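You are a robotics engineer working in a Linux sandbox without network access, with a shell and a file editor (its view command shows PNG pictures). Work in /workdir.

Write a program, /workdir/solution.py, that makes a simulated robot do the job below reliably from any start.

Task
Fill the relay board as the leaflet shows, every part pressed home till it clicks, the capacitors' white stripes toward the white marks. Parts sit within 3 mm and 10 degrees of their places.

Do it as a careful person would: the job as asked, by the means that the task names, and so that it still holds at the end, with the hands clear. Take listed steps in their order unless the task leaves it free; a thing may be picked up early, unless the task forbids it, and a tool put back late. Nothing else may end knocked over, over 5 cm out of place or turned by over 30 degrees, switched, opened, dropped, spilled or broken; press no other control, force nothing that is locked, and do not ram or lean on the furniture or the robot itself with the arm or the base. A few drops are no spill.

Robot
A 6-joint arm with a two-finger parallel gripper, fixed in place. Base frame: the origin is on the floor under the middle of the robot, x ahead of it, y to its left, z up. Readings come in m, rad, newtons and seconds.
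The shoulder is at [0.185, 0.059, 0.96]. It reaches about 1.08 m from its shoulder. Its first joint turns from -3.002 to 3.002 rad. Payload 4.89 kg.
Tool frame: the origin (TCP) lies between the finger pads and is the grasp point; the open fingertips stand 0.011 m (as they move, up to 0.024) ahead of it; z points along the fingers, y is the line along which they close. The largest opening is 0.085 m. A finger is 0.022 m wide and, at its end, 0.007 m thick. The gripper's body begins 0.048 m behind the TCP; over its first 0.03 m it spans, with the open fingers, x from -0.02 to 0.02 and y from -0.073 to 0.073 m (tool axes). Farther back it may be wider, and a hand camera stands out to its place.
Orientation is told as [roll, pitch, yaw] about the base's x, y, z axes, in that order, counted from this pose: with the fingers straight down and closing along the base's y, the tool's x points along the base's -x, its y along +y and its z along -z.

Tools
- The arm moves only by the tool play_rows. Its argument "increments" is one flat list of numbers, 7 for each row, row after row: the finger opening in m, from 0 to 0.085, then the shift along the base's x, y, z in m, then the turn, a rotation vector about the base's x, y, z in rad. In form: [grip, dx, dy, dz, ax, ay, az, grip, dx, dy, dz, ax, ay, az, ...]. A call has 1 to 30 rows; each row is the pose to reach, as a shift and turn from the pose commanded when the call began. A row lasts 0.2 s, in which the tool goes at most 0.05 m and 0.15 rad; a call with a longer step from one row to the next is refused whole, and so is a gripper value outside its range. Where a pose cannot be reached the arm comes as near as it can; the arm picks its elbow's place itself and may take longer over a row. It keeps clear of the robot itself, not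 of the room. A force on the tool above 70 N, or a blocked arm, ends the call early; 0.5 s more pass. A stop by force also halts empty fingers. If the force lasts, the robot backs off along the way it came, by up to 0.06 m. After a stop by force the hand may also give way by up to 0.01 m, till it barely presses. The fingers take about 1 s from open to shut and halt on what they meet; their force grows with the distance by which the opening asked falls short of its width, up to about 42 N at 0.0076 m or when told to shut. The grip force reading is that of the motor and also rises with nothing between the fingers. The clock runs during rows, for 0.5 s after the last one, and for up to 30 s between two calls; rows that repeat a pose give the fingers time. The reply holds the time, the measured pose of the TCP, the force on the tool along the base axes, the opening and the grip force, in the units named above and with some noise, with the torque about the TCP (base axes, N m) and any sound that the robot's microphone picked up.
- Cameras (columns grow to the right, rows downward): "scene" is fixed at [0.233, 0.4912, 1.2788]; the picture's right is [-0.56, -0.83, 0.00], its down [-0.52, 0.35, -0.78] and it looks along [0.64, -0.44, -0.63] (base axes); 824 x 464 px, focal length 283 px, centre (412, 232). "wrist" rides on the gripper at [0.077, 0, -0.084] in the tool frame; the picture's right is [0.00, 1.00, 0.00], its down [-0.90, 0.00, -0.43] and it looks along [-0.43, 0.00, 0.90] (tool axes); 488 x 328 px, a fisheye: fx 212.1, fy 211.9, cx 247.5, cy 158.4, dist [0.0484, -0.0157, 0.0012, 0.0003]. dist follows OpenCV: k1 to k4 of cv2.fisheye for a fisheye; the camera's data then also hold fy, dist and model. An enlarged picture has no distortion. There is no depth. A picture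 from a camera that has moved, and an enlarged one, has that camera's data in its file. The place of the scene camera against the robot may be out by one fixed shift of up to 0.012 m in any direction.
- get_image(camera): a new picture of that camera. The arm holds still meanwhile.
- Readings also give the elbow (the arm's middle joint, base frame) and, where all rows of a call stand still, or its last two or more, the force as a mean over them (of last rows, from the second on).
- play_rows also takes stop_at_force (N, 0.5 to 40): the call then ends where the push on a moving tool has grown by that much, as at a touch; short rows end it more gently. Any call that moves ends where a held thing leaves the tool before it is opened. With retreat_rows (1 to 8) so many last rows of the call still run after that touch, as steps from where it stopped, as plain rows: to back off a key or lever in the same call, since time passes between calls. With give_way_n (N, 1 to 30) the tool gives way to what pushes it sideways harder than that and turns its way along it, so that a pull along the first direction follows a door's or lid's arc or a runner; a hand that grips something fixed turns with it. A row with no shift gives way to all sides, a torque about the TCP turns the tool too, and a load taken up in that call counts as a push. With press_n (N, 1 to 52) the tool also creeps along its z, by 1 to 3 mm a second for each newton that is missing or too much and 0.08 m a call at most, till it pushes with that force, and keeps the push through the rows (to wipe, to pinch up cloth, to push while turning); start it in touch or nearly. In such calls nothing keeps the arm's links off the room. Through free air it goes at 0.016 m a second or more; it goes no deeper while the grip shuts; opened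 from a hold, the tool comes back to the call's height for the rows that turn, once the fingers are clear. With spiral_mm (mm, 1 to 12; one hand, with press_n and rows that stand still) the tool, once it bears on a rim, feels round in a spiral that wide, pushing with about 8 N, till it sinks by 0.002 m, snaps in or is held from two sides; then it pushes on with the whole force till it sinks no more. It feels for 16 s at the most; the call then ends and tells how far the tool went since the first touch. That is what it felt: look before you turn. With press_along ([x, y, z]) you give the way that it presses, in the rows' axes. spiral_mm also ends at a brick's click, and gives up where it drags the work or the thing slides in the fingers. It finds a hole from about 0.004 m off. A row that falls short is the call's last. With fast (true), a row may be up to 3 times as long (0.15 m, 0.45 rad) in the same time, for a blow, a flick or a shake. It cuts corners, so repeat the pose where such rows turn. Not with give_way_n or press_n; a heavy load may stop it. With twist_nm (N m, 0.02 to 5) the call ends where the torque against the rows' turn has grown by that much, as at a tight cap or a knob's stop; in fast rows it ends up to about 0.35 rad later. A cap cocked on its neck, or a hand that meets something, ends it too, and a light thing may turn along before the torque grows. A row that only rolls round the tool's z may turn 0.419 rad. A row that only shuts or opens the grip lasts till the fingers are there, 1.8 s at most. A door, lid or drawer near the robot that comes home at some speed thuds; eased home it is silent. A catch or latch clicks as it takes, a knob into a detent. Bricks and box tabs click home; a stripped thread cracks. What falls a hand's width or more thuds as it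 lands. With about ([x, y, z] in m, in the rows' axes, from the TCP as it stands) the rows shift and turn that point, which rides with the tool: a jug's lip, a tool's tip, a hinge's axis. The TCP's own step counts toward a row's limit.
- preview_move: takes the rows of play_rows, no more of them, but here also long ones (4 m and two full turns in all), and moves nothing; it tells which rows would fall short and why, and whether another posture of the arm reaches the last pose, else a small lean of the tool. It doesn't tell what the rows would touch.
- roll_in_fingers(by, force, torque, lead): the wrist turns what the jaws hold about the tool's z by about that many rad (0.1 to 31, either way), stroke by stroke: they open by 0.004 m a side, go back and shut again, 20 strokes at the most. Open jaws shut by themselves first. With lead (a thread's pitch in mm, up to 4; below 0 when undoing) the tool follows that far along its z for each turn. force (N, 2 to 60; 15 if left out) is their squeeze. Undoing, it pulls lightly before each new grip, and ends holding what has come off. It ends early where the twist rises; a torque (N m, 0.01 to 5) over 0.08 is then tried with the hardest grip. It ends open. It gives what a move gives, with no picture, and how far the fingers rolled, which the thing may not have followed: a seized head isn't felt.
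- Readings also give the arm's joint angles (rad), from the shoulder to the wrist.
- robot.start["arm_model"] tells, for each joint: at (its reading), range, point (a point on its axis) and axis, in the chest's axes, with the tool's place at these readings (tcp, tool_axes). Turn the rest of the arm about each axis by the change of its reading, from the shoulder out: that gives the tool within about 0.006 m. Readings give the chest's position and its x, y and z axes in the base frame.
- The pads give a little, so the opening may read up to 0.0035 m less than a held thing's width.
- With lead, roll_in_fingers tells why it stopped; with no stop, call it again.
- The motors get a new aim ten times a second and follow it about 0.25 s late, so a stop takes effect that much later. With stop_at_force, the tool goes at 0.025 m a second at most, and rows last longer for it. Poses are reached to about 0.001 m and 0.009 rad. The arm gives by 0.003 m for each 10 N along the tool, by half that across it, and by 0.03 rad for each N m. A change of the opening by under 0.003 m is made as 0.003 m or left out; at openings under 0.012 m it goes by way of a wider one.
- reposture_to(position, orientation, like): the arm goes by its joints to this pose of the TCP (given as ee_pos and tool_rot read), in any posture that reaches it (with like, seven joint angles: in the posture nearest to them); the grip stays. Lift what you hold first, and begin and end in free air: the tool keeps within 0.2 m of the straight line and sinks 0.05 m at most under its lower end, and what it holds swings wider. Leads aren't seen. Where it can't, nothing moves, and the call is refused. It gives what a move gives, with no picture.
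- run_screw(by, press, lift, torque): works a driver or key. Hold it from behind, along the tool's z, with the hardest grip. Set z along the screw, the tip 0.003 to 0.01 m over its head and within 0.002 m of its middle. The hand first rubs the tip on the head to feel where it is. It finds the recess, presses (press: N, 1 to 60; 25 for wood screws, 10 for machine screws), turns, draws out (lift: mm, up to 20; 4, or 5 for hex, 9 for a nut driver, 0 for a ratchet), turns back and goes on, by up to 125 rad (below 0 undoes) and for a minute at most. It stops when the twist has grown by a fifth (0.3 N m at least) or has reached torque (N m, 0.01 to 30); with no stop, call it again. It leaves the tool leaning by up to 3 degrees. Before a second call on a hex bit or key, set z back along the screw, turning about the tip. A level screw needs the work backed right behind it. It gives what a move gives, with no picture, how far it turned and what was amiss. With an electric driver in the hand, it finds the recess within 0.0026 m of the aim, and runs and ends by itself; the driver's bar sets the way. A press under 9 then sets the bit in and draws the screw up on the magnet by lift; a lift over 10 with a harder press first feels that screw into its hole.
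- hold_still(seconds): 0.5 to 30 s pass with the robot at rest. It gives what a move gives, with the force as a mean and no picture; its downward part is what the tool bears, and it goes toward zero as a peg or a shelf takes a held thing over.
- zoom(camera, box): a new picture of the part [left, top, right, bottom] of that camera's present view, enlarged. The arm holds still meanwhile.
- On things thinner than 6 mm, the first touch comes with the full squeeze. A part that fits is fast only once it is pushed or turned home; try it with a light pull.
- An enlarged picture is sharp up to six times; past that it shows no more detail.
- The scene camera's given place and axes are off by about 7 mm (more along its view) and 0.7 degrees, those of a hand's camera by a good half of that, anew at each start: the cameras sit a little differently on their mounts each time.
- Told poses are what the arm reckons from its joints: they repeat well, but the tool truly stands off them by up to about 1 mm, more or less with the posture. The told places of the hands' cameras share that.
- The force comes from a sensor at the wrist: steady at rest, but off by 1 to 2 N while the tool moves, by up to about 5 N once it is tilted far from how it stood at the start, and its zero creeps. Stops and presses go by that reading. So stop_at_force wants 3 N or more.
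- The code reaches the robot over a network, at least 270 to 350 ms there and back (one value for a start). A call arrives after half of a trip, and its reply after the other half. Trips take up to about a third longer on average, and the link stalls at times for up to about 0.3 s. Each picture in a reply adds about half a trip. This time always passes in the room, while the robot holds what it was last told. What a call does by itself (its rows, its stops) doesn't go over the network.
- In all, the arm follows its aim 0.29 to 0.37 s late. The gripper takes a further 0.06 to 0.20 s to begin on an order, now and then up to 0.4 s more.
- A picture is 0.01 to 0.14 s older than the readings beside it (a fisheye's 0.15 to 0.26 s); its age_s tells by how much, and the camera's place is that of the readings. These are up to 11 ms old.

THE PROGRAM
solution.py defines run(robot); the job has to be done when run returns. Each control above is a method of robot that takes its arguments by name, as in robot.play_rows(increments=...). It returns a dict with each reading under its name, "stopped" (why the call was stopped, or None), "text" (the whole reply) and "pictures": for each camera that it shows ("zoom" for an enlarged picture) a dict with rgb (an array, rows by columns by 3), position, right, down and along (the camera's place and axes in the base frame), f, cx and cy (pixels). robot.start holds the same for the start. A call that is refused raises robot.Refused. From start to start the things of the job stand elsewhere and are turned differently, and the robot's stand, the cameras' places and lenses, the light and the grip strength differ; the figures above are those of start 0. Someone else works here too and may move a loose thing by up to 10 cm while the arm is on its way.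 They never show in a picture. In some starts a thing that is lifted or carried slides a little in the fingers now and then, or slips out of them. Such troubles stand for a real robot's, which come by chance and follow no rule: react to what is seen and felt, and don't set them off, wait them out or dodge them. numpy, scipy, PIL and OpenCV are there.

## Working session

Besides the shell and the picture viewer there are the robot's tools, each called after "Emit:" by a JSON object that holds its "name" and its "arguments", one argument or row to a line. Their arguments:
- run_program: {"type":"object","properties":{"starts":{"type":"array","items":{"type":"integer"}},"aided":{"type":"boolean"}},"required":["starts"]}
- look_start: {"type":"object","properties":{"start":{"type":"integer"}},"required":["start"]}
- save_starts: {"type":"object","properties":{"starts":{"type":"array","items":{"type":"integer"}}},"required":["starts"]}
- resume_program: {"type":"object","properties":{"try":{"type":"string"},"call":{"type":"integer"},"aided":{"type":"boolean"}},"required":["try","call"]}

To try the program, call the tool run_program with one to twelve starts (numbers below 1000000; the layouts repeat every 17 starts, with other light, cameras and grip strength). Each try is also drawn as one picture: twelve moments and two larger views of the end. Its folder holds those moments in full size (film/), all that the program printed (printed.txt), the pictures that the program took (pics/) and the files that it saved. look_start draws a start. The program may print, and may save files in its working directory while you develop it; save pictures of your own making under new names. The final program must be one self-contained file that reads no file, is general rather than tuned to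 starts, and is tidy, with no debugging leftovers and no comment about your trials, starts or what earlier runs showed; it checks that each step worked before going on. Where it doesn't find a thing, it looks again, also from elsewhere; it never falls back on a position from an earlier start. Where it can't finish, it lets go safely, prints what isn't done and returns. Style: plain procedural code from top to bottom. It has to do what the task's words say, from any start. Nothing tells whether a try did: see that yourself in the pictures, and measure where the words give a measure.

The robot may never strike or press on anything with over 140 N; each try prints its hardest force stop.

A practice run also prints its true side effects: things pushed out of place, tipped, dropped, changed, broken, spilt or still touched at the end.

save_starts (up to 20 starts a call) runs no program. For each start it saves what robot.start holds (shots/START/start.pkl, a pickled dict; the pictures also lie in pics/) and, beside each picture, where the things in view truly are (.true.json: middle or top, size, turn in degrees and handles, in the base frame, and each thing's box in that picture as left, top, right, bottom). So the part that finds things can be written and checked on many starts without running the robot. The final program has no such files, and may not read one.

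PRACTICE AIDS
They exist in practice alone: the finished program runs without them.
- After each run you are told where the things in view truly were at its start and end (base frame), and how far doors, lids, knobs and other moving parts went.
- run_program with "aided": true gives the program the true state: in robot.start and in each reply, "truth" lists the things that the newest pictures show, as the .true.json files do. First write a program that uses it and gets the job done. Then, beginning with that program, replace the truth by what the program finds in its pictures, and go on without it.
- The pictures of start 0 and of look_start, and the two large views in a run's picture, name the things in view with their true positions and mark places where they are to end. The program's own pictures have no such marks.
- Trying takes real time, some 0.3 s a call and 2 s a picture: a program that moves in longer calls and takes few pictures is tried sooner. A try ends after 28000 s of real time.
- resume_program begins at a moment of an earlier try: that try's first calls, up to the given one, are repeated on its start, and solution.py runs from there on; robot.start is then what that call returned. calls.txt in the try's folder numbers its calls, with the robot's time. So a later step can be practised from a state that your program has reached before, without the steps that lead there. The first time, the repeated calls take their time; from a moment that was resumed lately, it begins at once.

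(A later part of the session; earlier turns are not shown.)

```bash
cd /workdir; cat src/a_head.py src/g_arm.py src/k_handle.py src/l_main.py
```

```text
"""Fill the relay board: find each part, stand it up, set it in its socket and press it home.

Lengths are in millimetres, angles in radians, and poses are 4 x 4 matrices.
"""
from types import SimpleNamespace as Record

import cv2
import numpy as np
from scipy.spatial.transform import Rotation

cv2.setNumThreads(1)


# ---------------------------------------------------------------- geometry

X, Y, Z = np.eye(3)
DEG = np.pi / 180


def dot(a, b):
    return np.einsum("...i,...i", a, b)


def unit(v):
    return v / np.sqrt(dot(v, v) + 1e-18)[..., None]


def turn(vector):
    return Rotation.from_rotvec(vector).as_matrix()


def turn_between(a, b):
    """Rotation vector that takes the orientation of pose a to that of pose b."""
    return Rotation.from_matrix(b[:3, :3] @ a[:3, :3].T).as_rotvec()


def pose(position=(0, 0, 0), axes=None):
    result = np.eye(4)
    result[:3, 3] = position
    if axes is not None:
        result[:3, :3] = axes
    return result


def inverse(a):
    return np.linalg.inv(a)


def apply(a, points):
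    return np.asarray(points) @ a[:3, :3].T + a[:3, 3]


def shifted(a, vector):
    return pose(vector) @ a


def nudged(a, twist):
    """Pose a after a small shift and turn that are given in its own axes."""
    return a @ pose(twist[:3], turn(twist[3:]))


def twist_between(a, b):
    change = inverse(a) @ b
    return np.r_[change[:3, 3], Rotation.from_matrix(change[:3, :3]).as_rotvec()]


def distance(a, b):
    return np.linalg.norm(a[:3, 3] - b[:3, 3])


def angle(a, b):
    return np.linalg.norm(turn_between(a, b))


def corners(low, high):
    return np.array(np.meshgrid(*zip(low, high))).reshape(3, -1).T


def span(start, end, step):
    """Middles of equal pieces, each about one step long."""
    count = max(1, round(abs(end - start) / step))
    return start + (np.arange(count) + 0.5) * (end - start) / count


# ---------------------------------------------------------------- moving the arm

DOWN = np.diag([-1.0, 1, -1])
JOINT_LOW, JOINT_HIGH = np.array([-2.9, -1.6, 0.15, -1.1, 0.35, -3.0]), np.array([2.9, 1.9, 2.8, 4.7, 2.8, 3.0])
arm = Record(robot=None, shoulder=None, aim=None, tool=None, opening=85.0, width=85.0, force=None, clicks=0,
             rests=0, held=None, hold=None, taken_at=None)


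class Trouble(Exception):
    """A step didn't work."""


def take(reply):
    axes = Rotation.from_euler("xyz", reply["tool_rot"]).as_matrix() @ DOWN
    arm.tool, arm.width = pose(1000 * np.array(reply["ee_pos"]), axes), 1000 * reply["gripper_width"]
    arm.force, sounds = np.array(reply["wrist_force"]), str(reply.get("heard"))
    arm.clicks += "snap" in sounds or "click" in sounds
    seated = [part for part in world.parts if part.home]
    if "pop" in sounds and seated:
        min(seated, key=lambda part: distance(part.at, arm.tool)).home = False


def posture(tools):
    """For tool poses: base turn, wrist pitch, wrist roll and tool spin, and the wrist's place in the arm's plane."""
    wrist = tools[..., :3, 3] - 242 * tools[..., :3, 2] - arm.shoulder
    out = np.sqrt(np.maximum(wrist[..., 0] ** 2 + wrist[..., 1] ** 2 - 134 ** 2, 1))
    base = np.arctan2(wrist[..., 1], wrist[..., 0]) - np.arctan2(134, out)
    m = turn(-base[..., None] * Z) @ tools[..., :3, :3] @ DOWN
    pitch = np.arctan2(m[..., 0, 2], m[..., 2, 2])
    angles = np.stack([base, pitch, -np.arcsin(m[..., 1, 2].clip(-1, 1)), np.arctan2(m[..., 1, 0], m[..., 1, 1])], -1)
    return angles, out - 100 * np.cos(pitch), wrist[..., 2] + 100 * np.sin(pitch)


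def arm_links(tools, margin):
    """Whether the joints reach these tool poses with a margin, and points along the wrist and forearm."""
    angles, out, up = posture(tools)
    base, pitch, roll, spin = angles.T
    elbow = np.arccos(np.clip((out ** 2 + up ** 2 - 425 ** 2 - 392 ** 2) / (2 * 425 * 392), -1, 1))
    lift = np.arctan2(out, up) - np.arctan2(392 * np.sin(elbow), 425 + 392 * np.cos(elbow))
    joints = np.c_[base, lift, elbow, lift + elbow - pitch, np.pi / 2 - roll, -spin]
    links = [np.c_[out - back * np.sin(lift + elbow), np.full(len(out), side), up - back * np.cos(lift + elbow)]
             for back, side in ((0, 140), (0, 65), (0, 0), (90, 0), (180, 0))]
    points = np.einsum("nij,knj->nki", turn(base[:, None] * Z), links) + arm.shoulder
    return ((joints > JOINT_LOW + margin) & (joints < JOINT_HIGH - margin)).all(1), points


def eased(count):
    """Shares of a way for rows that start and stop gently, and are never longer than 1 / count."""
    if count <= 1:
        return np.ones(1)
    rows = int(np.ceil(count)) + 3
    speeds = np.minimum(np.minimum(np.arange(rows) + 1, rows - np.arange(rows)) / 3, 1)
    return np.cumsum(speeds) / speeds.sum()


def line(a, b, step=45):
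    shift, spin = b[:3, 3] - a[:3, 3], turn_between(a, b)
    return [pose(a[:3, 3] + s * shift, turn(s * spin) @ a[:3, :3])
            for s in eased(max(distance(a, b) / step, angle(a, b) / 0.125))]


def swing(a, b, step):
    """A straight way between two poses on which the wrist's joints turn evenly."""
    start, end = posture(a)[0], posture(b)[0]

    def between(share):
        angles = start + share * (end - start)
        axes = turn(angles[0] * Z) @ Rotation.from_euler("YXZ", angles[1:]).as_matrix() @ DOWN
        return pose(a[:3, 3] + share * (b[:3, 3] - a[:3, 3]), axes)

    spin = max(angle(between(s), between(s + 0.1)) for s in np.arange(10) / 10) * 10
    return [between(s) for s in eased(max(distance(a, b) / step, spin / 0.122))]


def play(poses, **options):
    """One call of rows. Gives why it stopped early, or None."""
    rows = [[arm.opening / 1000, *(p[:3, 3] - arm.aim[:3, 3]) / 1000, *turn_between(arm.aim, p)] for p in poses]
    width = arm.width
    try:
        reply = arm.robot.play_rows(increments=[float(value) for row in rows for value in row], **options)
    except arm.robot.Refused as refusal:
        raise Trouble(f"a move was refused ({refusal})") from refusal
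    take(reply)
    arm.aim, arm.rests = (arm.tool, 0) if reply["stopped"] else (poses[-1], arm.rests)
    if arm.held and (arm.width < width - 4 or "left the tool" in str(reply["stopped"])):
        if not arm.held.home:
            lose(arm.held, arm.tool[:3, 3])
        arm.held = None
        raise Trouble("it slipped out of the fingers")
    return reply["stopped"]


def follow(path, rest=1):
    """Go through free air along these poses, and rest there for some rows."""
    path = path + path[-1:] * rest
    while path:
        count = next((i for i, p in enumerate(path[:30]) if angle(arm.aim, p) > 2.0), 30)
        stopped = play(path[:count])
        path = path[count:]
        if stopped:
            raise Trouble(f"the arm was {stopped}")
    miss = twist_between(arm.aim, arm.tool)
    if np.linalg.norm(miss[:3]) > 12 or np.linalg.norm(miss[3:]) > 0.06:
        note("short", miss, posture(arm.aim)[0], _D.joints)  #DBG
        arm.aim, arm.rests = arm.tool, 0
        raise Trouble("the arm fell short")
    if rest > 1:
        arm.rests += 1
        arm.aim = nudged(arm.aim, miss / min(arm.rests, 4))


def move(target, step=45, rest=1):
    follow(line(arm.aim, target, step), rest)


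def feel(target, force, step=4.5, start=None):
    """Go slowly to a pose, by way of start if given, until the force grows by so much. Gives whether it did."""
    path = [] if start is None else line(arm.aim, start, 3)
    start = arm.aim if start is None else start
    count = int(np.clip(np.ceil(distance(start, target) / step), 1, 29 - len(path)))
    shift, spin = (target - start)[:3, 3], turn_between(start, target)
    path += [pose(start[:3, 3] + s * shift, turn(s * spin) @ start[:3, :3]) for s in np.arange(1, count + 1) / count]
    return bool(play(path + [target], stop_at_force=force))


def set_fingers(opening):
    arm.opening = float(np.clip(opening, 0, 85))
    play([arm.aim] * 2)


# ---------------------------------------------------------------- picking up and setting down

def between_pads(hold, part):
    """The pose in the tool's frame that closing pads give to a part: centred, and square to them."""
    true = nearest_side(part, hold[1, :3])
    middle = pad_face(part, true)[1]
    squared = pose(axes=hold[:3, :3] @ turn(np.cross(true, hold[1, :3])))
    return shifted(squared, apply(hold, middle) * (X + Z) - apply(squared, middle))


def way_out(part, heights):
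    """The shortest level shift after which nothing is above the held part."""
    shifts = np.array([far * slanted(a * DEG, np.pi / 2) for far in (0, 4, 8, 12, 17, 23) for a in range(0, 360, 15)])
    free = above(heights[0], apply(part.at, part.skin) + shifts[:, None]) > -3
    free &= has_room(pose(1.5 * Z + arm.aim[:3, 3], arm.aim[:3, :3]) + [pose(s) - pose() for s in shifts], arm.width,
                     heights, margin=0)
    return shifts[free.argmax()]


def come_over(part, leg):
    """Bring the fingers over a part and see that it still lies there. Gives the pose to go down to."""
    arm.opening = leg.opening
    up = Z if leg.kind == "push" else way_up(part.at @ leg.grip)
    travel(shifted(part.at @ leg.grip, 45 * up), clear_heights(), rest=3)
    if leg.kind != "push":
        view = picture(middle_of(part), part.form.radius + 18)
        others = in_the_way(things(but=part), middle_of(part), part.form.radius + 5, [view])
        seen = refine(part.form, part.at, [view], (2.1, 1.4, 1, 0.7), FIRM, others)
        share = edge_support(part.form, seen, [view], others)[0]
        note("before grip", share, twist_between(part.at, seen) * [1, 1, 1, 57, 57, 57], at=seen)  #DBG
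        if share < 0.33:
            raise Trouble("it is no longer where it was")
        part.at = seen
    return part.at @ leg.grip


def let_go(opening):
    """Open the fingers, and draw them off upward."""
    if arm.held:
        arm.held.at, arm.held = arm.tool @ arm.hold, None
    if opening != arm.opening:
        set_fingers(opening)
    move(shifted(arm.aim, 40 * way_up(arm.aim)), 15, 0)


def pick_up(part, leg, heights):
    target = come_over(part, leg)
    if feel(target, 5, start=shifted(target, 38 * way_up(target))):
        note("touched", arm.tool[2, 3] - target[2, 3], arm.force)  #DBG
        if distance(arm.aim, target) > 4:
            let_go(leg.opening)
            raise Trouble("a finger came down on something")
        move(shifted(arm.aim, 0.5 * way_up(target)))
    set_fingers(0)
    width = pad_face(part, nearest_side(part, leg.grip[:3, 1]))[0]
    note("gripped", width, arm.width, arm.force, twist_between(target, arm.tool) * [1, 1, 1, 57, 57, 57])  #DBG
    if not -4.5 < arm.width - width < 2.5:
        let_go(leg.opening)
        raise Trouble("the fingers didn't close on it")
    arm.held, arm.hold, arm.taken_at = part, between_pads(inverse(arm.tool) @ part.at, part), arm.tool
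    out = way_out(part, heights)
    if out.any() and abs(part.at[2, 2]) < 0.7:
        note("way out", out)  #DBG
        feel(shifted(arm.aim, out + 0.5 * Z), 8)
        arm.taken_at = arm.tool


def put_down(tool):
    """Lower the held part from above this tool pose until it rests, and let it go."""
    travel(shifted(tool, 12 * Z), clear_heights())
    feel(shifted(tool, -4 * Z), 4, 3)
    note("laid", arm.tool[2, 3] - tool[2, 3], arm.force)  #DBG
    let_go(arm.width + 8)


def push(part, leg):
    """Push a part over the table with the closed fingertips."""
    target, shift = come_over(part, leg), (leg.goal - part.at)[:3, 3]
    touched = feel(target, 4, 3, shifted(target, 38 * Z))
    note("push touch", touched, arm.tool[2, 3] - target[2, 3], arm.force)  #DBG
    if not touched:
        touched = feel(shifted(target, shift + 6 * unit(shift)), 10, 5)
        note("shoved", touched, (arm.tool - target)[:3, 3], arm.force)  #DBG
        part.at = shifted(part.at, (arm.tool - target)[:3, 3] * (X + Y) - 6 * unit(shift))
        move(shifted(arm.aim, -5 * unit(shift)), 15, 0)
    move(shifted(arm.aim, 45 * Z), 15, 0)


# ---------------------------------------------------------------- setting a part in

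def hold_give(view, slide, spin, sight):
    """Stiffness of a held part against sliding and turning between the pads, and against moving along the sight."""
    across = np.outer(arm.hold[1, :3], arm.hold[1, :3])
    toward = unit(apply(inverse(arm.tool @ arm.hold), view.camera[:3, 3]) - arm.held.middle)
    return np.block([[slide * np.eye(3) + 2 * across + sight * np.outer(toward, toward), 0 * across],
                     [0 * across, 3e4 * (np.eye(3) - across) + spin * across]])


def slid_fit(view, others, shifts, degrees):
    """The best fit of the held part from poses to which it may have slid between the pads, with its support."""
    form, prior, pads, fits = arm.held.form, arm.tool @ arm.hold, (fingertip(arm.width) - 8) * Z, []
    for x, z, a in np.array(np.meshgrid(shifts, shifts, degrees)).reshape(3, -1).T:
        at = arm.tool @ pose(pads + [x, 0, z], turn(Y * a * DEG)) @ pose(-pads) @ arm.hold
        at = refine(form, at, [view], (1.9, 1.3, 0.8, 0.5, 0.4), hold_give(view, 0.05, 200, 0), others, prior)
        fits.append((edge_support(form, at, [view], others, 0.6)[0] - 0.003 * angle(at, prior) / DEG, at))
    return max(fits, key=lambda fit: fit[0])


def check_hold(doubt):
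    """Look at the held part. It is taken to have slid if that fits the picture better by more than the doubt."""
    part, middle = arm.held, apply(arm.tool @ arm.hold, arm.held.middle)
    view = picture(middle, part.form.radius + 10)
    others = in_the_way(things(but=part), middle, part.form.radius, [view])
    before = arm.tool @ arm.hold  #DBG
    if part.name == "capacitor":
        arm.hold = inverse(arm.tool) @ striped(arm.tool @ arm.hold, [view], others)[0]
    at = refine(part.form, arm.tool @ arm.hold, [view], (1, 0.6, 0.4), hold_give(view, 2, 4500, 5), others)
    support = edge_support(part.form, at, [view], others, 0.6)[0]
    trail = [support]  #DBG
    for enough, shifts, degrees in ((0.62, (-2, 2), (-5, 0, 5)), (0.45, (-5, 0, 5), (-20, -10, 0, 10, 20))):
        if support < enough:
            better, slid = slid_fit(view, others, shifts, degrees)
            trail += [better]  #DBG
            if better > support + doubt:
                support, at = better, slid
    if part.name == "capacitor":
        at = striped(at, [view], others)[0]
    note("hold", np.array(trail), twist_between(before, at) * [1, 1, 1, 57, 57, 57], at=at)  #DBG
    if support < 0.25:
        raise Trouble("it doesn't sit in the fingers as it should")
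    arm.hold = inverse(arm.tool) @ at


def check_host(form, at, goal):
    """Fit the board or a foam block to a view taken from close above a goal on it."""
    view, give = picture(goal[:3, 3], 75), np.diag([0.5] * 3 + [3e5, 3e5, 2e4])
    others = [*((p.coarse, p.at) for p in world.parts if p.at is not None and p is not arm.held
                and distance(p.at, arm.tool) < 200), (arm.held.coarse, arm.tool @ arm.hold)]
    for wide in ((), (7, 5, 3)):
        seen = refine(form, at, [view], (*wide, 2, 1.4, 1, 0.7, 0.5), give, others)
        support = edge_support(form, seen, [view], others, 0.6)[0]
        note("host", support, twist_between(at, seen) * [1, 1, 1, 1000, 1000, 1000], at=seen)  #DBG
        if support > 0.3:
            return seen
    raise Trouble("its place isn't where it was")


def line_up(part, leg, doubt):
    """Bring the held part over its goal and look at both. Gives the goal as it is seen from there."""
    side = None if leg.kind == "socket" else part.pockets[0][0]
    form, host = (BOARD, world.board) if side is None else (FOAMS[side], world.foams[side])
    hover = shifted(leg.goal, (part.depth + 8) * Z) @ inverse(arm.hold)
    if distance(arm.aim, hover) < 30 and angle(arm.aim, hover) < 0.3:
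        move(hover, 10, 3)
    else:
        travel(hover, clear_heights(), rest=3)
    check_hold(doubt)
    seen = check_host(form, host, leg.goal)
    goal = seen @ inverse(host) @ leg.goal
    if side is not None:
        world.foams[side], leg.goal = seen, goal
    elif distance(goal, leg.goal) > 2.5:
        shift_board(seen)
        leg.goal = goal
    heights = height_map(things(but=part), (1, 5, 41))
    if not has_room((shifted(goal, 2.5 * Z) @ inverse(arm.hold))[None], arm.width, heights, 0, 0)[0]:
        raise Trouble("as it sits in the fingers there is no room to set it in")
    return goal


def gap_to(goal):
    """How far the held part stands above its goal."""
    return (arm.tool @ arm.hold)[2, 3] - goal[2, 3]


def press(part, goal):
    """Try the held part in its socket. If it enters, push on till it clicks and bears on its seat.

    The arm gives, so it aims beyond the seat. A stop that comes just before the click leaves the hand pulling.
    """
    clicks, tool = arm.clicks, goal @ inverse(arm.hold)
    try:
        stopped = feel(shifted(tool, (part.depth - 7) * Z), 16, 2.5, shifted(tool, (part.depth + 3) * Z))
        note("tried", apply(inverse(goal), (arm.tool @ arm.hold)[:3, 3]), arm.force, stopped, arm.clicks - clicks)  #DBG
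        if gap_to(goal) < part.depth - 1.5 or part.name == "capacitor":
            for beyond in (8, 15):
                stopped = feel(shifted(tool, -beyond * Z), 36, 2)
                note("pushed", apply(inverse(goal), (arm.tool @ arm.hold)[:3, 3]), arm.force, stopped, arm.clicks - clicks)  #DBG
                if stopped or arm.clicks > clicks:
                    break
        if stopped and arm.clicks > clicks:
            feel(shifted(arm.aim, -7 * Z), 14, 2)
            note("seated", apply(inverse(goal), (arm.tool @ arm.hold)[:3, 3]), arm.force)  #DBG
    finally:
        if arm.clicks > clicks:
            part.at, part.home = goal, True
    return part.home


def set_in(part, leg):
    """Push the held part into its socket till it clicks, or into a pocket of the foam, and let it go."""
    bottomed = 0
    for attempt, aside in enumerate((0, 0, 0.9, -0.9)):
        goal = line_up(part, leg, 0.02 if attempt else 0.1)
        aimed = shifted(goal, aside * np.cross((goal @ inverse(arm.hold))[:3, 1], Z))
        if leg.kind == "socket":
            done = press(part, aimed)
        else:
            tool = aimed @ inverse(arm.hold)
            feel(shifted(tool, -2 * Z), 6, 2.5, shifted(tool, (part.depth + 3) * Z))
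            note("pushed", apply(inverse(goal), (arm.tool @ arm.hold)[:3, 3]), arm.force, 0)  #DBG
            done = gap_to(goal) < part.depth / 2
        gap, strain = gap_to(goal), max(0, arm.tool[2, 3] - arm.aim[2, 3])
        if done:
            if strain > 3:
                move(shifted(arm.aim, (strain - 1.5) * Z), 5, 0)
                note("relaxed", arm.force)  #DBG
            let_go(arm.width + 8)
            part.at = goal
            return
        stuck = feel(shifted(arm.aim, (strain + part.depth + 5 - gap) * Z), 25 + 3 * strain)
        note("lifted", stuck, arm.force)  #DBG
        if stuck:
            let_go(arm.width + 8)
            raise Trouble("it sticks in its socket without having clicked")
        bottomed += gap < 2
        if bottomed and not part.pockets and (bottomed > 1 or part.name == "heat sink"):
            arm.hold = arm.hold @ part.ways[1]
            raise Trouble("it doesn't click; it may be upside down")
    raise Trouble("it didn't go in")


# ---------------------------------------------------------------- the job

def make_room(part):
    """Lay the nearest loose neighbour of a part somewhere else. Gives whether there was one."""
    for other in sorted(loose_parts(), key=lambda other: distance(other.at, part.at)):
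        if other is not part and distance(other.at, part.at) < 220 and examine(other):
            heights = height_map(things(but=other))
            places = [p for p in free_places(middle_of(other), heights) if np.linalg.norm(p - middle_of(part)) > 260]
            leg = laying_leg(other, resting_ways(other)[0], None, places, heights, (0, 8, -8))
            if leg:
                note("LEG", other.name, "aside", 0.0, False, 0.0)  #DBG
                pick_up(other, leg, heights)
                put_down(leg.goal @ inverse(arm.hold))
                return True
    return False


def take_leg(part, leg, heights):
    """Move a part by one leg of its way. A grip that fails is noted."""
    note("LEG", part.name, leg.kind, np.arccos(-leg.grip[2, 2]) / DEG, leg.grip[2, 0] < -0.1, float(leg.opening))  #DBG
    grip = part.at @ leg.grip
    try:
        if leg.kind == "push":
            push(part, leg)
        else:
            pick_up(part, leg, heights)
            if leg.kind == "table":
                put_down(leg.goal @ inverse(arm.hold))
            else:
                set_in(part, leg)
    except Trouble:
        part.bad_grips += [grip] * (part.at is not None)
        raise


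def fit_part(part):
    """Take a part from where it lies to its socket, by as many legs as that needs."""
    leg = None
    for _ in range(7):
        part.guesses = []
        if not (leg and leg.kind == "pocket") and (part.at is None or not examine(part)):
            search(part)
        heights = height_map(things(but=part))
        leg = plan(part, heights)
        if leg is None and part.bad_grips:
            part.bad_grips = []
            leg = plan(part, heights)
        if leg is None and make_room(part):
            continue
        leg = leg or pushing_leg(part, heights, anyhow=True)
        if leg is None:
            raise Trouble("there is no room for a grip")
        take_leg(part, leg, heights)
        if part.home:
            return
    raise Trouble("no way to its socket was found")


def put_back():
    """Lay what is still in the fingers where it came from, or else on what lies under the hand."""
    for way in (lambda: put_down(arm.taken_at), withdraw, lambda: put_down(arm.taken_at),
                lambda: feel(shifted(arm.aim, -130 * Z), 4) or feel(shifted(arm.aim, -130 * Z), 4),
                lambda: let_go(arm.width + 8)):
        try:
            if arm.held:
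                way()
        except Trouble as trouble:
            note("put back", trouble)  #DBG
            continue


def try_part(part):
    """One go at a part. It leaves the fingers empty and the hand in free air."""
    try:
        fit_part(part)
    except Trouble as trouble:
        note("TROUBLE", part.name, trouble, at=None)  #DBG
        part.trouble = str(trouble)
        put_back()
        withdraw()


def is_due(part):
    """Whether a part is still to be fitted. The cover waits for all the fuses."""
    waits = part.name == "fuse cover" and not all(p.home for p in world.parts if p.name.endswith("fuse"))
    return not part.home and not waits


def do_step(parts, passes):
    """Fit these parts, with a new look over the table before each further pass."""
    for number in range(passes):
        if number and any(map(is_due, parts)):
            note("LOOK AGAIN")  #DBG
            look_again()
        for part in parts:
            for _ in range(3):
                if is_due(part):
                    try_part(part)


def run(robot):
    arm.robot = robot
    take(robot.start)
    arm.aim, arm.shoulder = arm.tool, 1000 * np.array(robot.start["chest position"]) + 60 * X
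    world.parts = leaflet_parts()
    try:
        find_board()
        find_loose_things(world.scan)
        world.first_places = [(part.coarse, part.at) for part in loose_parts()]
        note("survey", [part.name for part in world.parts if part.at is None], at=None)  #DBG
        for step in sorted({part.step for part in world.parts}):
            do_step([part for part in world.parts if part.step == step], 3)
        do_step(world.parts, 2)
        withdraw()
    except Trouble as trouble:
        print(f"Stopped: {trouble}.")
    for part in world.parts:
        if not part.home:
            print(f"Not done: the {part.name} isn't in its socket ({part.trouble}).")
```

```bash
cd /workdir; cat src/j_plan.py src/h_room.py
```

```text
# ---------------------------------------------------------------- choosing a grip

def pad_face(part, across):
    """For fingers that close along this axis: the part's width, its middle, and the points that a pad may cover."""
    low, high = part.low.copy(), part.high.copy()
    if abs(across[2]) > 0.5:
        lowest = part.form.lows[:, 2] == part.form.low[2]
        low = np.r_[np.minimum(part.form.lows[lowest].min(0)[:2], -3), part.form.low[2]]
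        high[:2] = -low[:2]
        first, second = X * high[0], Y * high[1]
    else:
        side = np.cross(across, Z)
        first, second = side * (4 if part.barrel else abs(side) @ high), Z * (high[2] - low[2]) / 2
    width = 2 * high[0] if part.barrel and abs(across[2]) < 0.5 else abs(across) @ (high - low)
    a, b = np.meshgrid(*(span(-1, 1, 2 / np.linalg.norm(v)) for v in (first, second)))
    return width, (low + high) / 2, a.reshape(-1, 1) * first + b.reshape(-1, 1) * second


def grips(part, at):
    """The ways to hold a part that lies at a pose: tool poses in the part's frame, widths, and merits.

    Grips like those that have failed at this place are left out.
    """
    up, tools, widths, merits = at[2, :3], [], [], []
    for across in [*(turn(Z * a * DEG) @ X for a in range(0, 360, 15 if part.barrel else 90)), Z, -Z]:
        width, middle, face = pad_face(part, across)
        if abs(across @ up) > 0.55 or width > 70:
            continue
        top = Z if abs(across[2]) < 0.5 else unit(up * (X + Y))
        for lean in range(-180, 180, 15 if up[2] > 0.9 or top is not Z else 5):
            ahead = -turn(across * lean * DEG) @ top
            if ahead @ up > -0.5:
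                continue
            side = np.cross(across, ahead)
            x, z = face @ side, face @ ahead
            shift, depth = (a.ravel() for a in np.meshgrid(np.arange(-9, 10, 3), np.arange(5, 31, 1.5) + z.min()))
            covered = (abs(x - shift[:, None]) < 11) & (z < depth[:, None])
            count = covered.sum(1)
            off_centre = np.linalg.norm((covered @ face)[:, :2], axis=1) / (count + 1)
            good = (count >= 9) & (depth < z.max() + 4)
            poses = np.tile(pose(middle, np.array([side, across, ahead]).T), (good.sum(), 1, 1))
            poses[:, :3, 3] += np.outer(shift, side)[good] + np.outer(depth - fingertip(width), ahead)[good]
            tools.append(poses)
            widths.append(np.full(good.sum(), width))
            merits.append((np.sqrt(np.minimum(count / 60, 1)) - 0.015 * off_centre - 0.004 * abs(shift)
                           - 0.002 * (depth - z.min()) - 0.6 * abs(across @ up) - 0.3 * abs(across[2]))[good])
    choices = Record(tools=np.vstack(tools), widths=np.concatenate(widths), merits=np.concatenate(merits))
    for bad in (inverse(at) @ tool for tool in part.bad_grips):
        apart = np.linalg.norm(choices.tools[:, :3, 3] - bad[:3, 3], axis=1) > 30
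        choices = chosen(choices, apart | ((choices.tools * bad)[:, :3, :3].sum((1, 2)) < 1 + 2 * np.cos(28 * DEG)))
    return choices


def chosen(choices, index):
    return Record(**{name: values[index] for name, values in vars(choices).items()})


def fit_for_setting(choices):
    """Those grips with which a part can be set into a socket; best where the camera then sees it well."""
    lean = np.arccos(np.clip(-choices.tools[:, 2, 2], -1, 1)) / DEG
    camera_low = choices.tools[:, 2, 0] < -0.1
    cost = np.where(lean < 25, 0.02 * lean, 0.5 + 0.012 * abs(lean - 52) * ~camera_low) + 0.4 * camera_low
    return chosen(Record(tools=choices.tools, widths=choices.widths, merits=choices.merits - cost),
                  (lean < 56) & (abs(choices.tools[:, 2, 1]) < 0.1))


def fit_for_laying(choices, at):
    """The same grips, best where the hand stands upright."""
    return Record(tools=choices.tools, widths=choices.widths,
                  merits=choices.merits - 0.8 * (choices.tools[:, :3, 2] @ at[2, :3] + 1))


def way_up(tools):
    """The steepest direction in which open fingers can leave what is between them."""
    across = tools[..., :3, 1]
    return unit(Z - across * across[..., 2:])


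def can_grip(tools, widths, spare, heights):
    """Whether the hand can come down to these poses with its fingers so much wider, and close them there."""
    free = has_room(tools, widths + spare, heights)
    free[free] = has_room(tools[free], widths[free], heights)
    raised = tools[free]
    raised[:, :3, 3] += 25 * way_up(raised)
    free[free] = has_room(raised, widths[free] + spare, heights)
    return free


def batches(choices):
    """The grips in lots, the best first."""
    order = np.argsort(-choices.merits)
    return (chosen(choices, order[i:i + 250]) for i in range(0, len(order), 250))


def best_leg(kind, choices, at, goals, heights):
    """The best grip that has room both where the part lies and at one of the goals; None if none has."""
    for spare in (12, 6):
        for batch in batches(choices):
            batch = chosen(batch, can_grip(at @ batch.tools, batch.widths, spare, heights))
            merits = np.array([np.where(can_grip(goal @ batch.tools, batch.widths, 7, heights), batch.merits
                                        - 0.02 * abs(posture(goal @ batch.tools)[0][:, 3]), -np.inf) for goal in goals])
            if np.isfinite(merits).any():
                goal, best = np.unravel_index(merits.argmax(), merits.shape)
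                return Record(kind=kind, grip=batch.tools[best], opening=min(batch.widths[best] + spare, 85),
                              goal=goals[goal])
    return None


def socket_goals(part):
    return [world.board @ part.socket @ way for way in part.ways if way[2, 2] > 0]


def pocket_goals(part):
    """The part's poses in the free pockets of the foam blocks."""
    goals = [world.foams[side] @ pose([x, y, 18], turn(Z * a)) for side, x, y in part.pockets for a in (0, np.pi)]
    return [goal for goal in goals if all(np.linalg.norm(middle_of(p) - goal[:3, 3]) > 45
                                          for p in loose_parts() if p is not part)]


def on_table(point):
    x, y, _ = apply(inverse(world.table), point)
    return abs(x) < 500 and -170 < y < 400


def free_places(near, heights):
    """Free places on the table, clear of its front edge and of the leaflet; the handiest first."""
    places = grid(world.table, np.arange(-440, 441, 20), np.arange(-160, 141, 20), 0).reshape(-1, 3)
    places = places[above(heights[2], places[:, None]) > -1]
    cost = np.linalg.norm(places - near, axis=1) + 0.3 * np.linalg.norm(places - world.board[:3, 3], axis=1)
    result = []
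    for place in places[np.argsort(cost)]:
        if all(np.linalg.norm(place - known) > 35 for known in result):
            result.append(place)
    return result


def onward_grip(part, up, goals, heights):
    """The best grip with which a part that rests on the table with this axis up can be set into one of the goals."""
    level = resting(part, up, 0, world.table[:3, 3])
    choices = fit_for_setting(grips(part, level))
    tips = np.concatenate([carried(f, FINGER_POINTS[0]) for f in finger_poses(level @ choices.tools, choices.widths)], 1)
    for batch in batches(chosen(choices, tips[..., 2].min(1) > world.table[2, 3] + 1.5)):
        good = np.any([can_grip(goal @ batch.tools, batch.widths, 7, heights) for goal in goals], 0)
        if good.any():
            return chosen(batch, good.argmax())
    return None


def laying_grips(part, heights, yaws):
    """Grips that have room where the part lies. Those that are askew by a yaw turn it into line as they close."""
    for yaw in yaws:
        at = pose(middle_of(part), turn(Z * yaw * DEG)) @ pose(-middle_of(part)) @ part.at
        for batch in batches(fit_for_laying(grips(part, at), at)):
            batch = chosen(batch, has_room(at @ batch.tools, batch.widths, heights))
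            if yaw and len(batch.tools):
                x, y, z = carried(inverse(at @ batch.tools) @ part.at, part.skin).T
                batch.widths = 2 * (abs(y) * (abs(x) < 13) * (z < fingertip(batch.widths) + 2)).max(0) + 2
                batch = chosen(batch, batch.widths < 76)
            batch = chosen(batch, can_grip(at @ batch.tools, batch.widths, 6, heights))
            if len(batch.tools):
                yield at, batch


def laying_leg(part, up, onward, places, heights, yaws):
    """A leg that lays the part on one of the places with this axis up, turned so that the onward grip has room."""
    spots = []
    for place in places[:25]:
        rests = np.array([resting(part, up, heading * DEG, place) for heading in range(0, 360, 15)])
        good = np.ones(len(rests), bool) if onward is None else can_grip(
            rests @ onward.tools, np.full(len(rests), onward.widths), 16, heights)
        good &= np.roll(good, 1) & np.roll(good, -1)
        spots += [rests[good][::1 + good.sum() // 8]] if good.any() else []
        if len(spots) == 4:
            break
    for at, batch in laying_grips(part, heights, yaws):
        batch = chosen(batch, batch.tools[:, :3, 2] @ up < -0.55)
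        for rests in spots if len(batch.tools) else []:
            leg = best_leg("table", batch, at, rests, heights)
            if leg:
                leg.grip = inverse(part.at) @ at @ leg.grip
                return leg
    return None


def resting_ways(part):
    """Axes that may point up when the part is laid down; those nearest to how it lies now come first."""
    up = part.at[2, :3]
    sides = [turn(Z * a * DEG) @ unit(up * (X + Y) + 1e-3 * X) for a in (0, 50, -50)] if part.barrel else [X, -X, Y, -Y]
    return sorted((way for way in sides + [Z] * (not part.pockets) if way @ up > -0.3), key=lambda way: -way @ up)


def tips_down():
    """Tool poses, leaning and spun every way, at which the closed fingertips rest on the origin."""
    angles = [(heading, lean, spin) for lean in (0, 15, 30, 38, 44, 50, 56) for spin in range(0, 360, 15)
              for heading in range(0, 360, 5 if lean > 15 else 30 if lean else 360)]
    tools = np.tile(pose(), (len(angles), 1, 1))
    tools[:, :3, :3] = Rotation.from_euler("ZYZ", angles, degrees=True).as_matrix() @ DOWN
    tips = carried(tools, corners([-11, -7.5, fingertip(0)], [11, 7.5, fingertip(0)]))
    lowest = tips[..., 2:] < tips[..., 2:].min(1, keepdims=True) + 4
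    tools[:, :3, 3] = -(tips * lowest).sum(1) / lowest.sum(1) * (X + Y) - tips.min(1) * Z
    return tools


def pusher(part, tools, shifts, heights, with_part):
    """The squarest of these tool poses that fits close behind a part and can follow it by the shifts, or None."""
    ahead, points = unit(shifts[0]), apply(part.at, part.skin)
    square = abs(np.cross(ahead, Z) @ tools[:, :3, :2]).max(1)
    tools = tools[np.argsort(2 * np.arccos(square.clip(0, 1)) + np.arccos(-tools[:, 2, 2].clip(-1, 1)))]
    tools = tools[np.unique(np.geomspace(1, len(tools), 300).astype(int)) - 1]
    tail = middle_of(part) + ahead * ((points - middle_of(part)) @ ahead).min()
    for share in (0, 0.35, 0.7):
        tail[2] = points[:, 2].min() + 2.5 + share * (np.ptp(points[:, 2]) - 2.5)
        for gap in (5, 10, 15, 22, 30, 40):
            free = pose(tail - gap * ahead) @ tools
            free = free[has_room(free, 0, with_part, margin=0.05)]
            free = free[has_room(pose(45 * Z) @ free, 0, with_part, 9, 0.05)]
            for shift in shifts[::2]:
                free = free[has_room(pose(shift) @ free, 0, heights, margin=0.05)]
            if len(free):
                return free[0]
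    return None


def pushing_leg(part, heights, anyhow=False):
    """A leg that pushes the part to where it can be gripped, or, if anyhow, to where the hand has more room."""
    choices, with_part, tools = grips(part, part.at), height_map(things()), tips_down()
    choices = chosen(choices, np.random.default_rng(0).permutation(len(choices.tools))[:400])
    core, over = apply(part.at, 0.6 * part.skin + 0.4 * part.middle), middle_of(part) + 12 * Z
    near = tools[has_room(pose(over) @ tools, 0, heights, margin=0.05)]

    def room(shift):
        return has_room(pose(over + shift) @ tools[::7], 0, heights).sum()

    for far in (35, 70, 110, 150) if len(near) else ():
        for end in sorted((far * slanted(a * DEG, np.pi / 2) for a in range(0, 360, 15)), key=room, reverse=True):
            shifts = np.outer(np.arange(5, far + 11, 5), unit(end))
            if above(heights[0], core + shifts[:, None]).min() < -3.5 or not on_table(over + shifts[-1]):
                continue
            good = [can_grip(shifted(part.at, s) @ choices.tools, choices.widths, 12, heights) for s in shifts[[-1, -4]]]
            if np.all(good, 0).sum() > 5 or anyhow and room(end) > room(0):
                tool = pusher(part, near, shifts, heights, with_part)
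                if tool is not None:
                    return Record(kind="push", grip=inverse(part.at) @ tool, opening=0, goal=shifted(part.at, end))
    return None


def plan(part, heights):
    """The next leg of a part's way: into its socket, into a foam pocket, or to a better place on the table."""
    setting, places, options = fit_for_setting(grips(part, part.at)), free_places(middle_of(part), heights), []
    for number, up in enumerate(resting_ways(part)):
        for kind, goals in (("socket", socket_goals(part)), ("pocket", pocket_goals(part))):
            leg = best_leg(kind, setting, part.at, goals, heights) if goals and number == 0 else None
            onward = onward_grip(part, up, goals, heights) if goals and not leg else None
            if onward:
                options.append((up, onward))
                leg = laying_leg(part, up, onward, places, heights, (0,))
            if leg:
                return leg
    yaws = 8, -8, 16, -16, 26, -26, 36, -36
    legs = (laying_leg(part, up, onward, places, heights, yaws) for up, onward in options[:2])
    return next(filter(None, legs), None) or pushing_leg(part, heights)
# ---------------------------------------------------------------- keeping clear

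CELL, CORNER, CELLS = 1.5, np.array([100.0, -1000.0]), (900, 1340)
BACK = shape([block("wall", 0, 540, 0, 1600, 120, 900), block("box", 490, 420, 0, 230, 130, 100)], 999)


def height_map(present, growth=(3, 11, 55)):
    """Heights of the table and of these things on it, each grown sideways for fingers, hand and arm."""
    heights = np.full(CELLS, world.table[2, 3], np.float32)
    for form, at in [(BACK, world.table), *present]:
        back = inverse(at)
        for solid in form.solids:
            box = (apply(at, corners(solid.low, solid.high))[:, :2] - CORNER) / CELL
            (x0, y0), (x1, y1) = np.clip([box.min(0) - 1, box.max(0) + 2], 0, CELLS).astype(int)
            xy = np.mgrid[x0:x1, y0:y1].reshape(2, -1).T * CELL + CORNER
            grown = Record(lows=solid.low[None], highs=solid.high[None], barrels=[solid.barrel])
            drop = cast(grown, apply(back, np.c_[xy, np.full(len(xy), 2000)]), -back[:3, 2], -0.2)
            heights[x0:x1, y0:y1] = np.maximum(heights[x0:x1, y0:y1], 2000 - drop.reshape(x1 - x0, y1 - y0))
    return [cv2.dilate(heights, np.ones((n, n), np.uint8)) for n in growth]


def height_at(heights, points):
    cells = np.clip((points[..., :2] - CORNER) / CELL + 0.5, 0, np.array(CELLS) - 1).astype(int)
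    return heights[cells[..., 0], cells[..., 1]]


def above(heights, points):
    """For each set of points, how far the lowest one is above the map."""
    return (points[..., 2] - height_at(heights, points)).min(-1)


def carried(tools, points):
    return points @ tools[:, :3, :3].transpose(0, 2, 1) + tools[:, None, :3, 3]


def has_room(tools, opening, heights, spare=0, margin=0.13):
    """Whether the arm reaches each of these poses with nothing in the hand's way.

    With spare, that much more must be free below it, and the fingers keep farther off too.
    """
    free, links = arm_links(tools, margin)
    free &= above(heights[2], links) > 55
    fingers = finger_poses(tools, opening)
    for on_finger, on_hand in zip(FINGER_POINTS, HAND_POINTS):
        for finger in fingers:
            free[free] = above(heights[bool(spare)], carried(finger[free], on_finger)) > (spare or 1.3)
        free[free] = above(heights[1], carried(tools[free], on_hand)) > 6 + spare
    return free


def route(origin, target, heights):
    """The lowest free way between two poses: up, across and down. None if there is none."""
    for rise in (0, 12, 24, 36, 50, 70, 100, 140, 190, 250, 320):
        level = min(origin[2, 3], target[2, 3]) + rise
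        start, end = (shifted(p, Z * max(0, level - p[2, 3])) for p in (origin, target))
        across = swing(start, end, 30 if arm.held else 45)
        check = np.array([start] + [p for a, b in zip([start] + across, across) for p in line(a, b, 20)[1::2] or [b]])
        if arm.held and above(heights[1], carried(check @ arm.hold, arm.held.skin)).min() < 7:
            continue
        if has_room(check, max(arm.opening, arm.width), heights, 9, 0).all():
            return (line(origin, start, 30) if start[2, 3] > origin[2, 3] else []) + across + (
                line(end, target, 30) if end[2, 3] > target[2, 3] else [])
    return None


def drawn_in(tool):
    """The same pose, but well within the arm's reach and above everything on the table."""
    middle = waiting_pose()
    return pose((tool[:3, 3] * (X + Y) + middle[:3, 3] * (X + Y + 2 * Z)) / 2, tool[:3, :3])


def find_way(target, heights):
    """A free way from where the arm is: direct if there is one, else by way of poses nearer to the robot."""
    first, last = drawn_in(arm.aim), drawn_in(target)
    for stops in ([], [first], [last], [first, last], [first, waiting_pose(), last]):
        pieces = [route(a, b, heights) for a, b in zip([arm.aim] + stops, stops + [target])]
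        if all(pieces):
            return sum(pieces, [])
    return None


def travel(target, heights, rest=1):
    path = find_way(target, heights)
    if path is None:
        raise Trouble("there is no free way")
    follow(path, rest)


def waiting_pose():
    return pose(apply(world.table, [0, -130, 240]), DOWN)


def air(height):
    """A layer over the table that the hand keeps out of while things in it may be unknown."""
    return shape([block("air", 0, 150, 0, 1400, 700, height)], 999), world.table


def clear_heights():
    return height_map([*things(but=arm.held), air(40)])


def withdraw():
    """Take the hand up and back to where it waits; by the joints if the arm finds no straight way."""
    try:
        travel(waiting_pose(), clear_heights())
    except Trouble:
        play(line(arm.aim, shifted(arm.aim, Z * np.clip(waiting_pose()[2, 3] - arm.aim[2, 3], 1, 200)), 20))
        note("reposture")  #DBG
        try:
            take(arm.robot.reposture_to(position=(waiting_pose()[:3, 3] / 1000).tolist(), orientation=[0, 0, 0],
                                        like=list(arm.robot.start["joint angles"])))
        except arm.robot.Refused as refusal:
            raise Trouble("the arm is stuck") from refusal
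        arm.aim, arm.rests = arm.tool, 0
```

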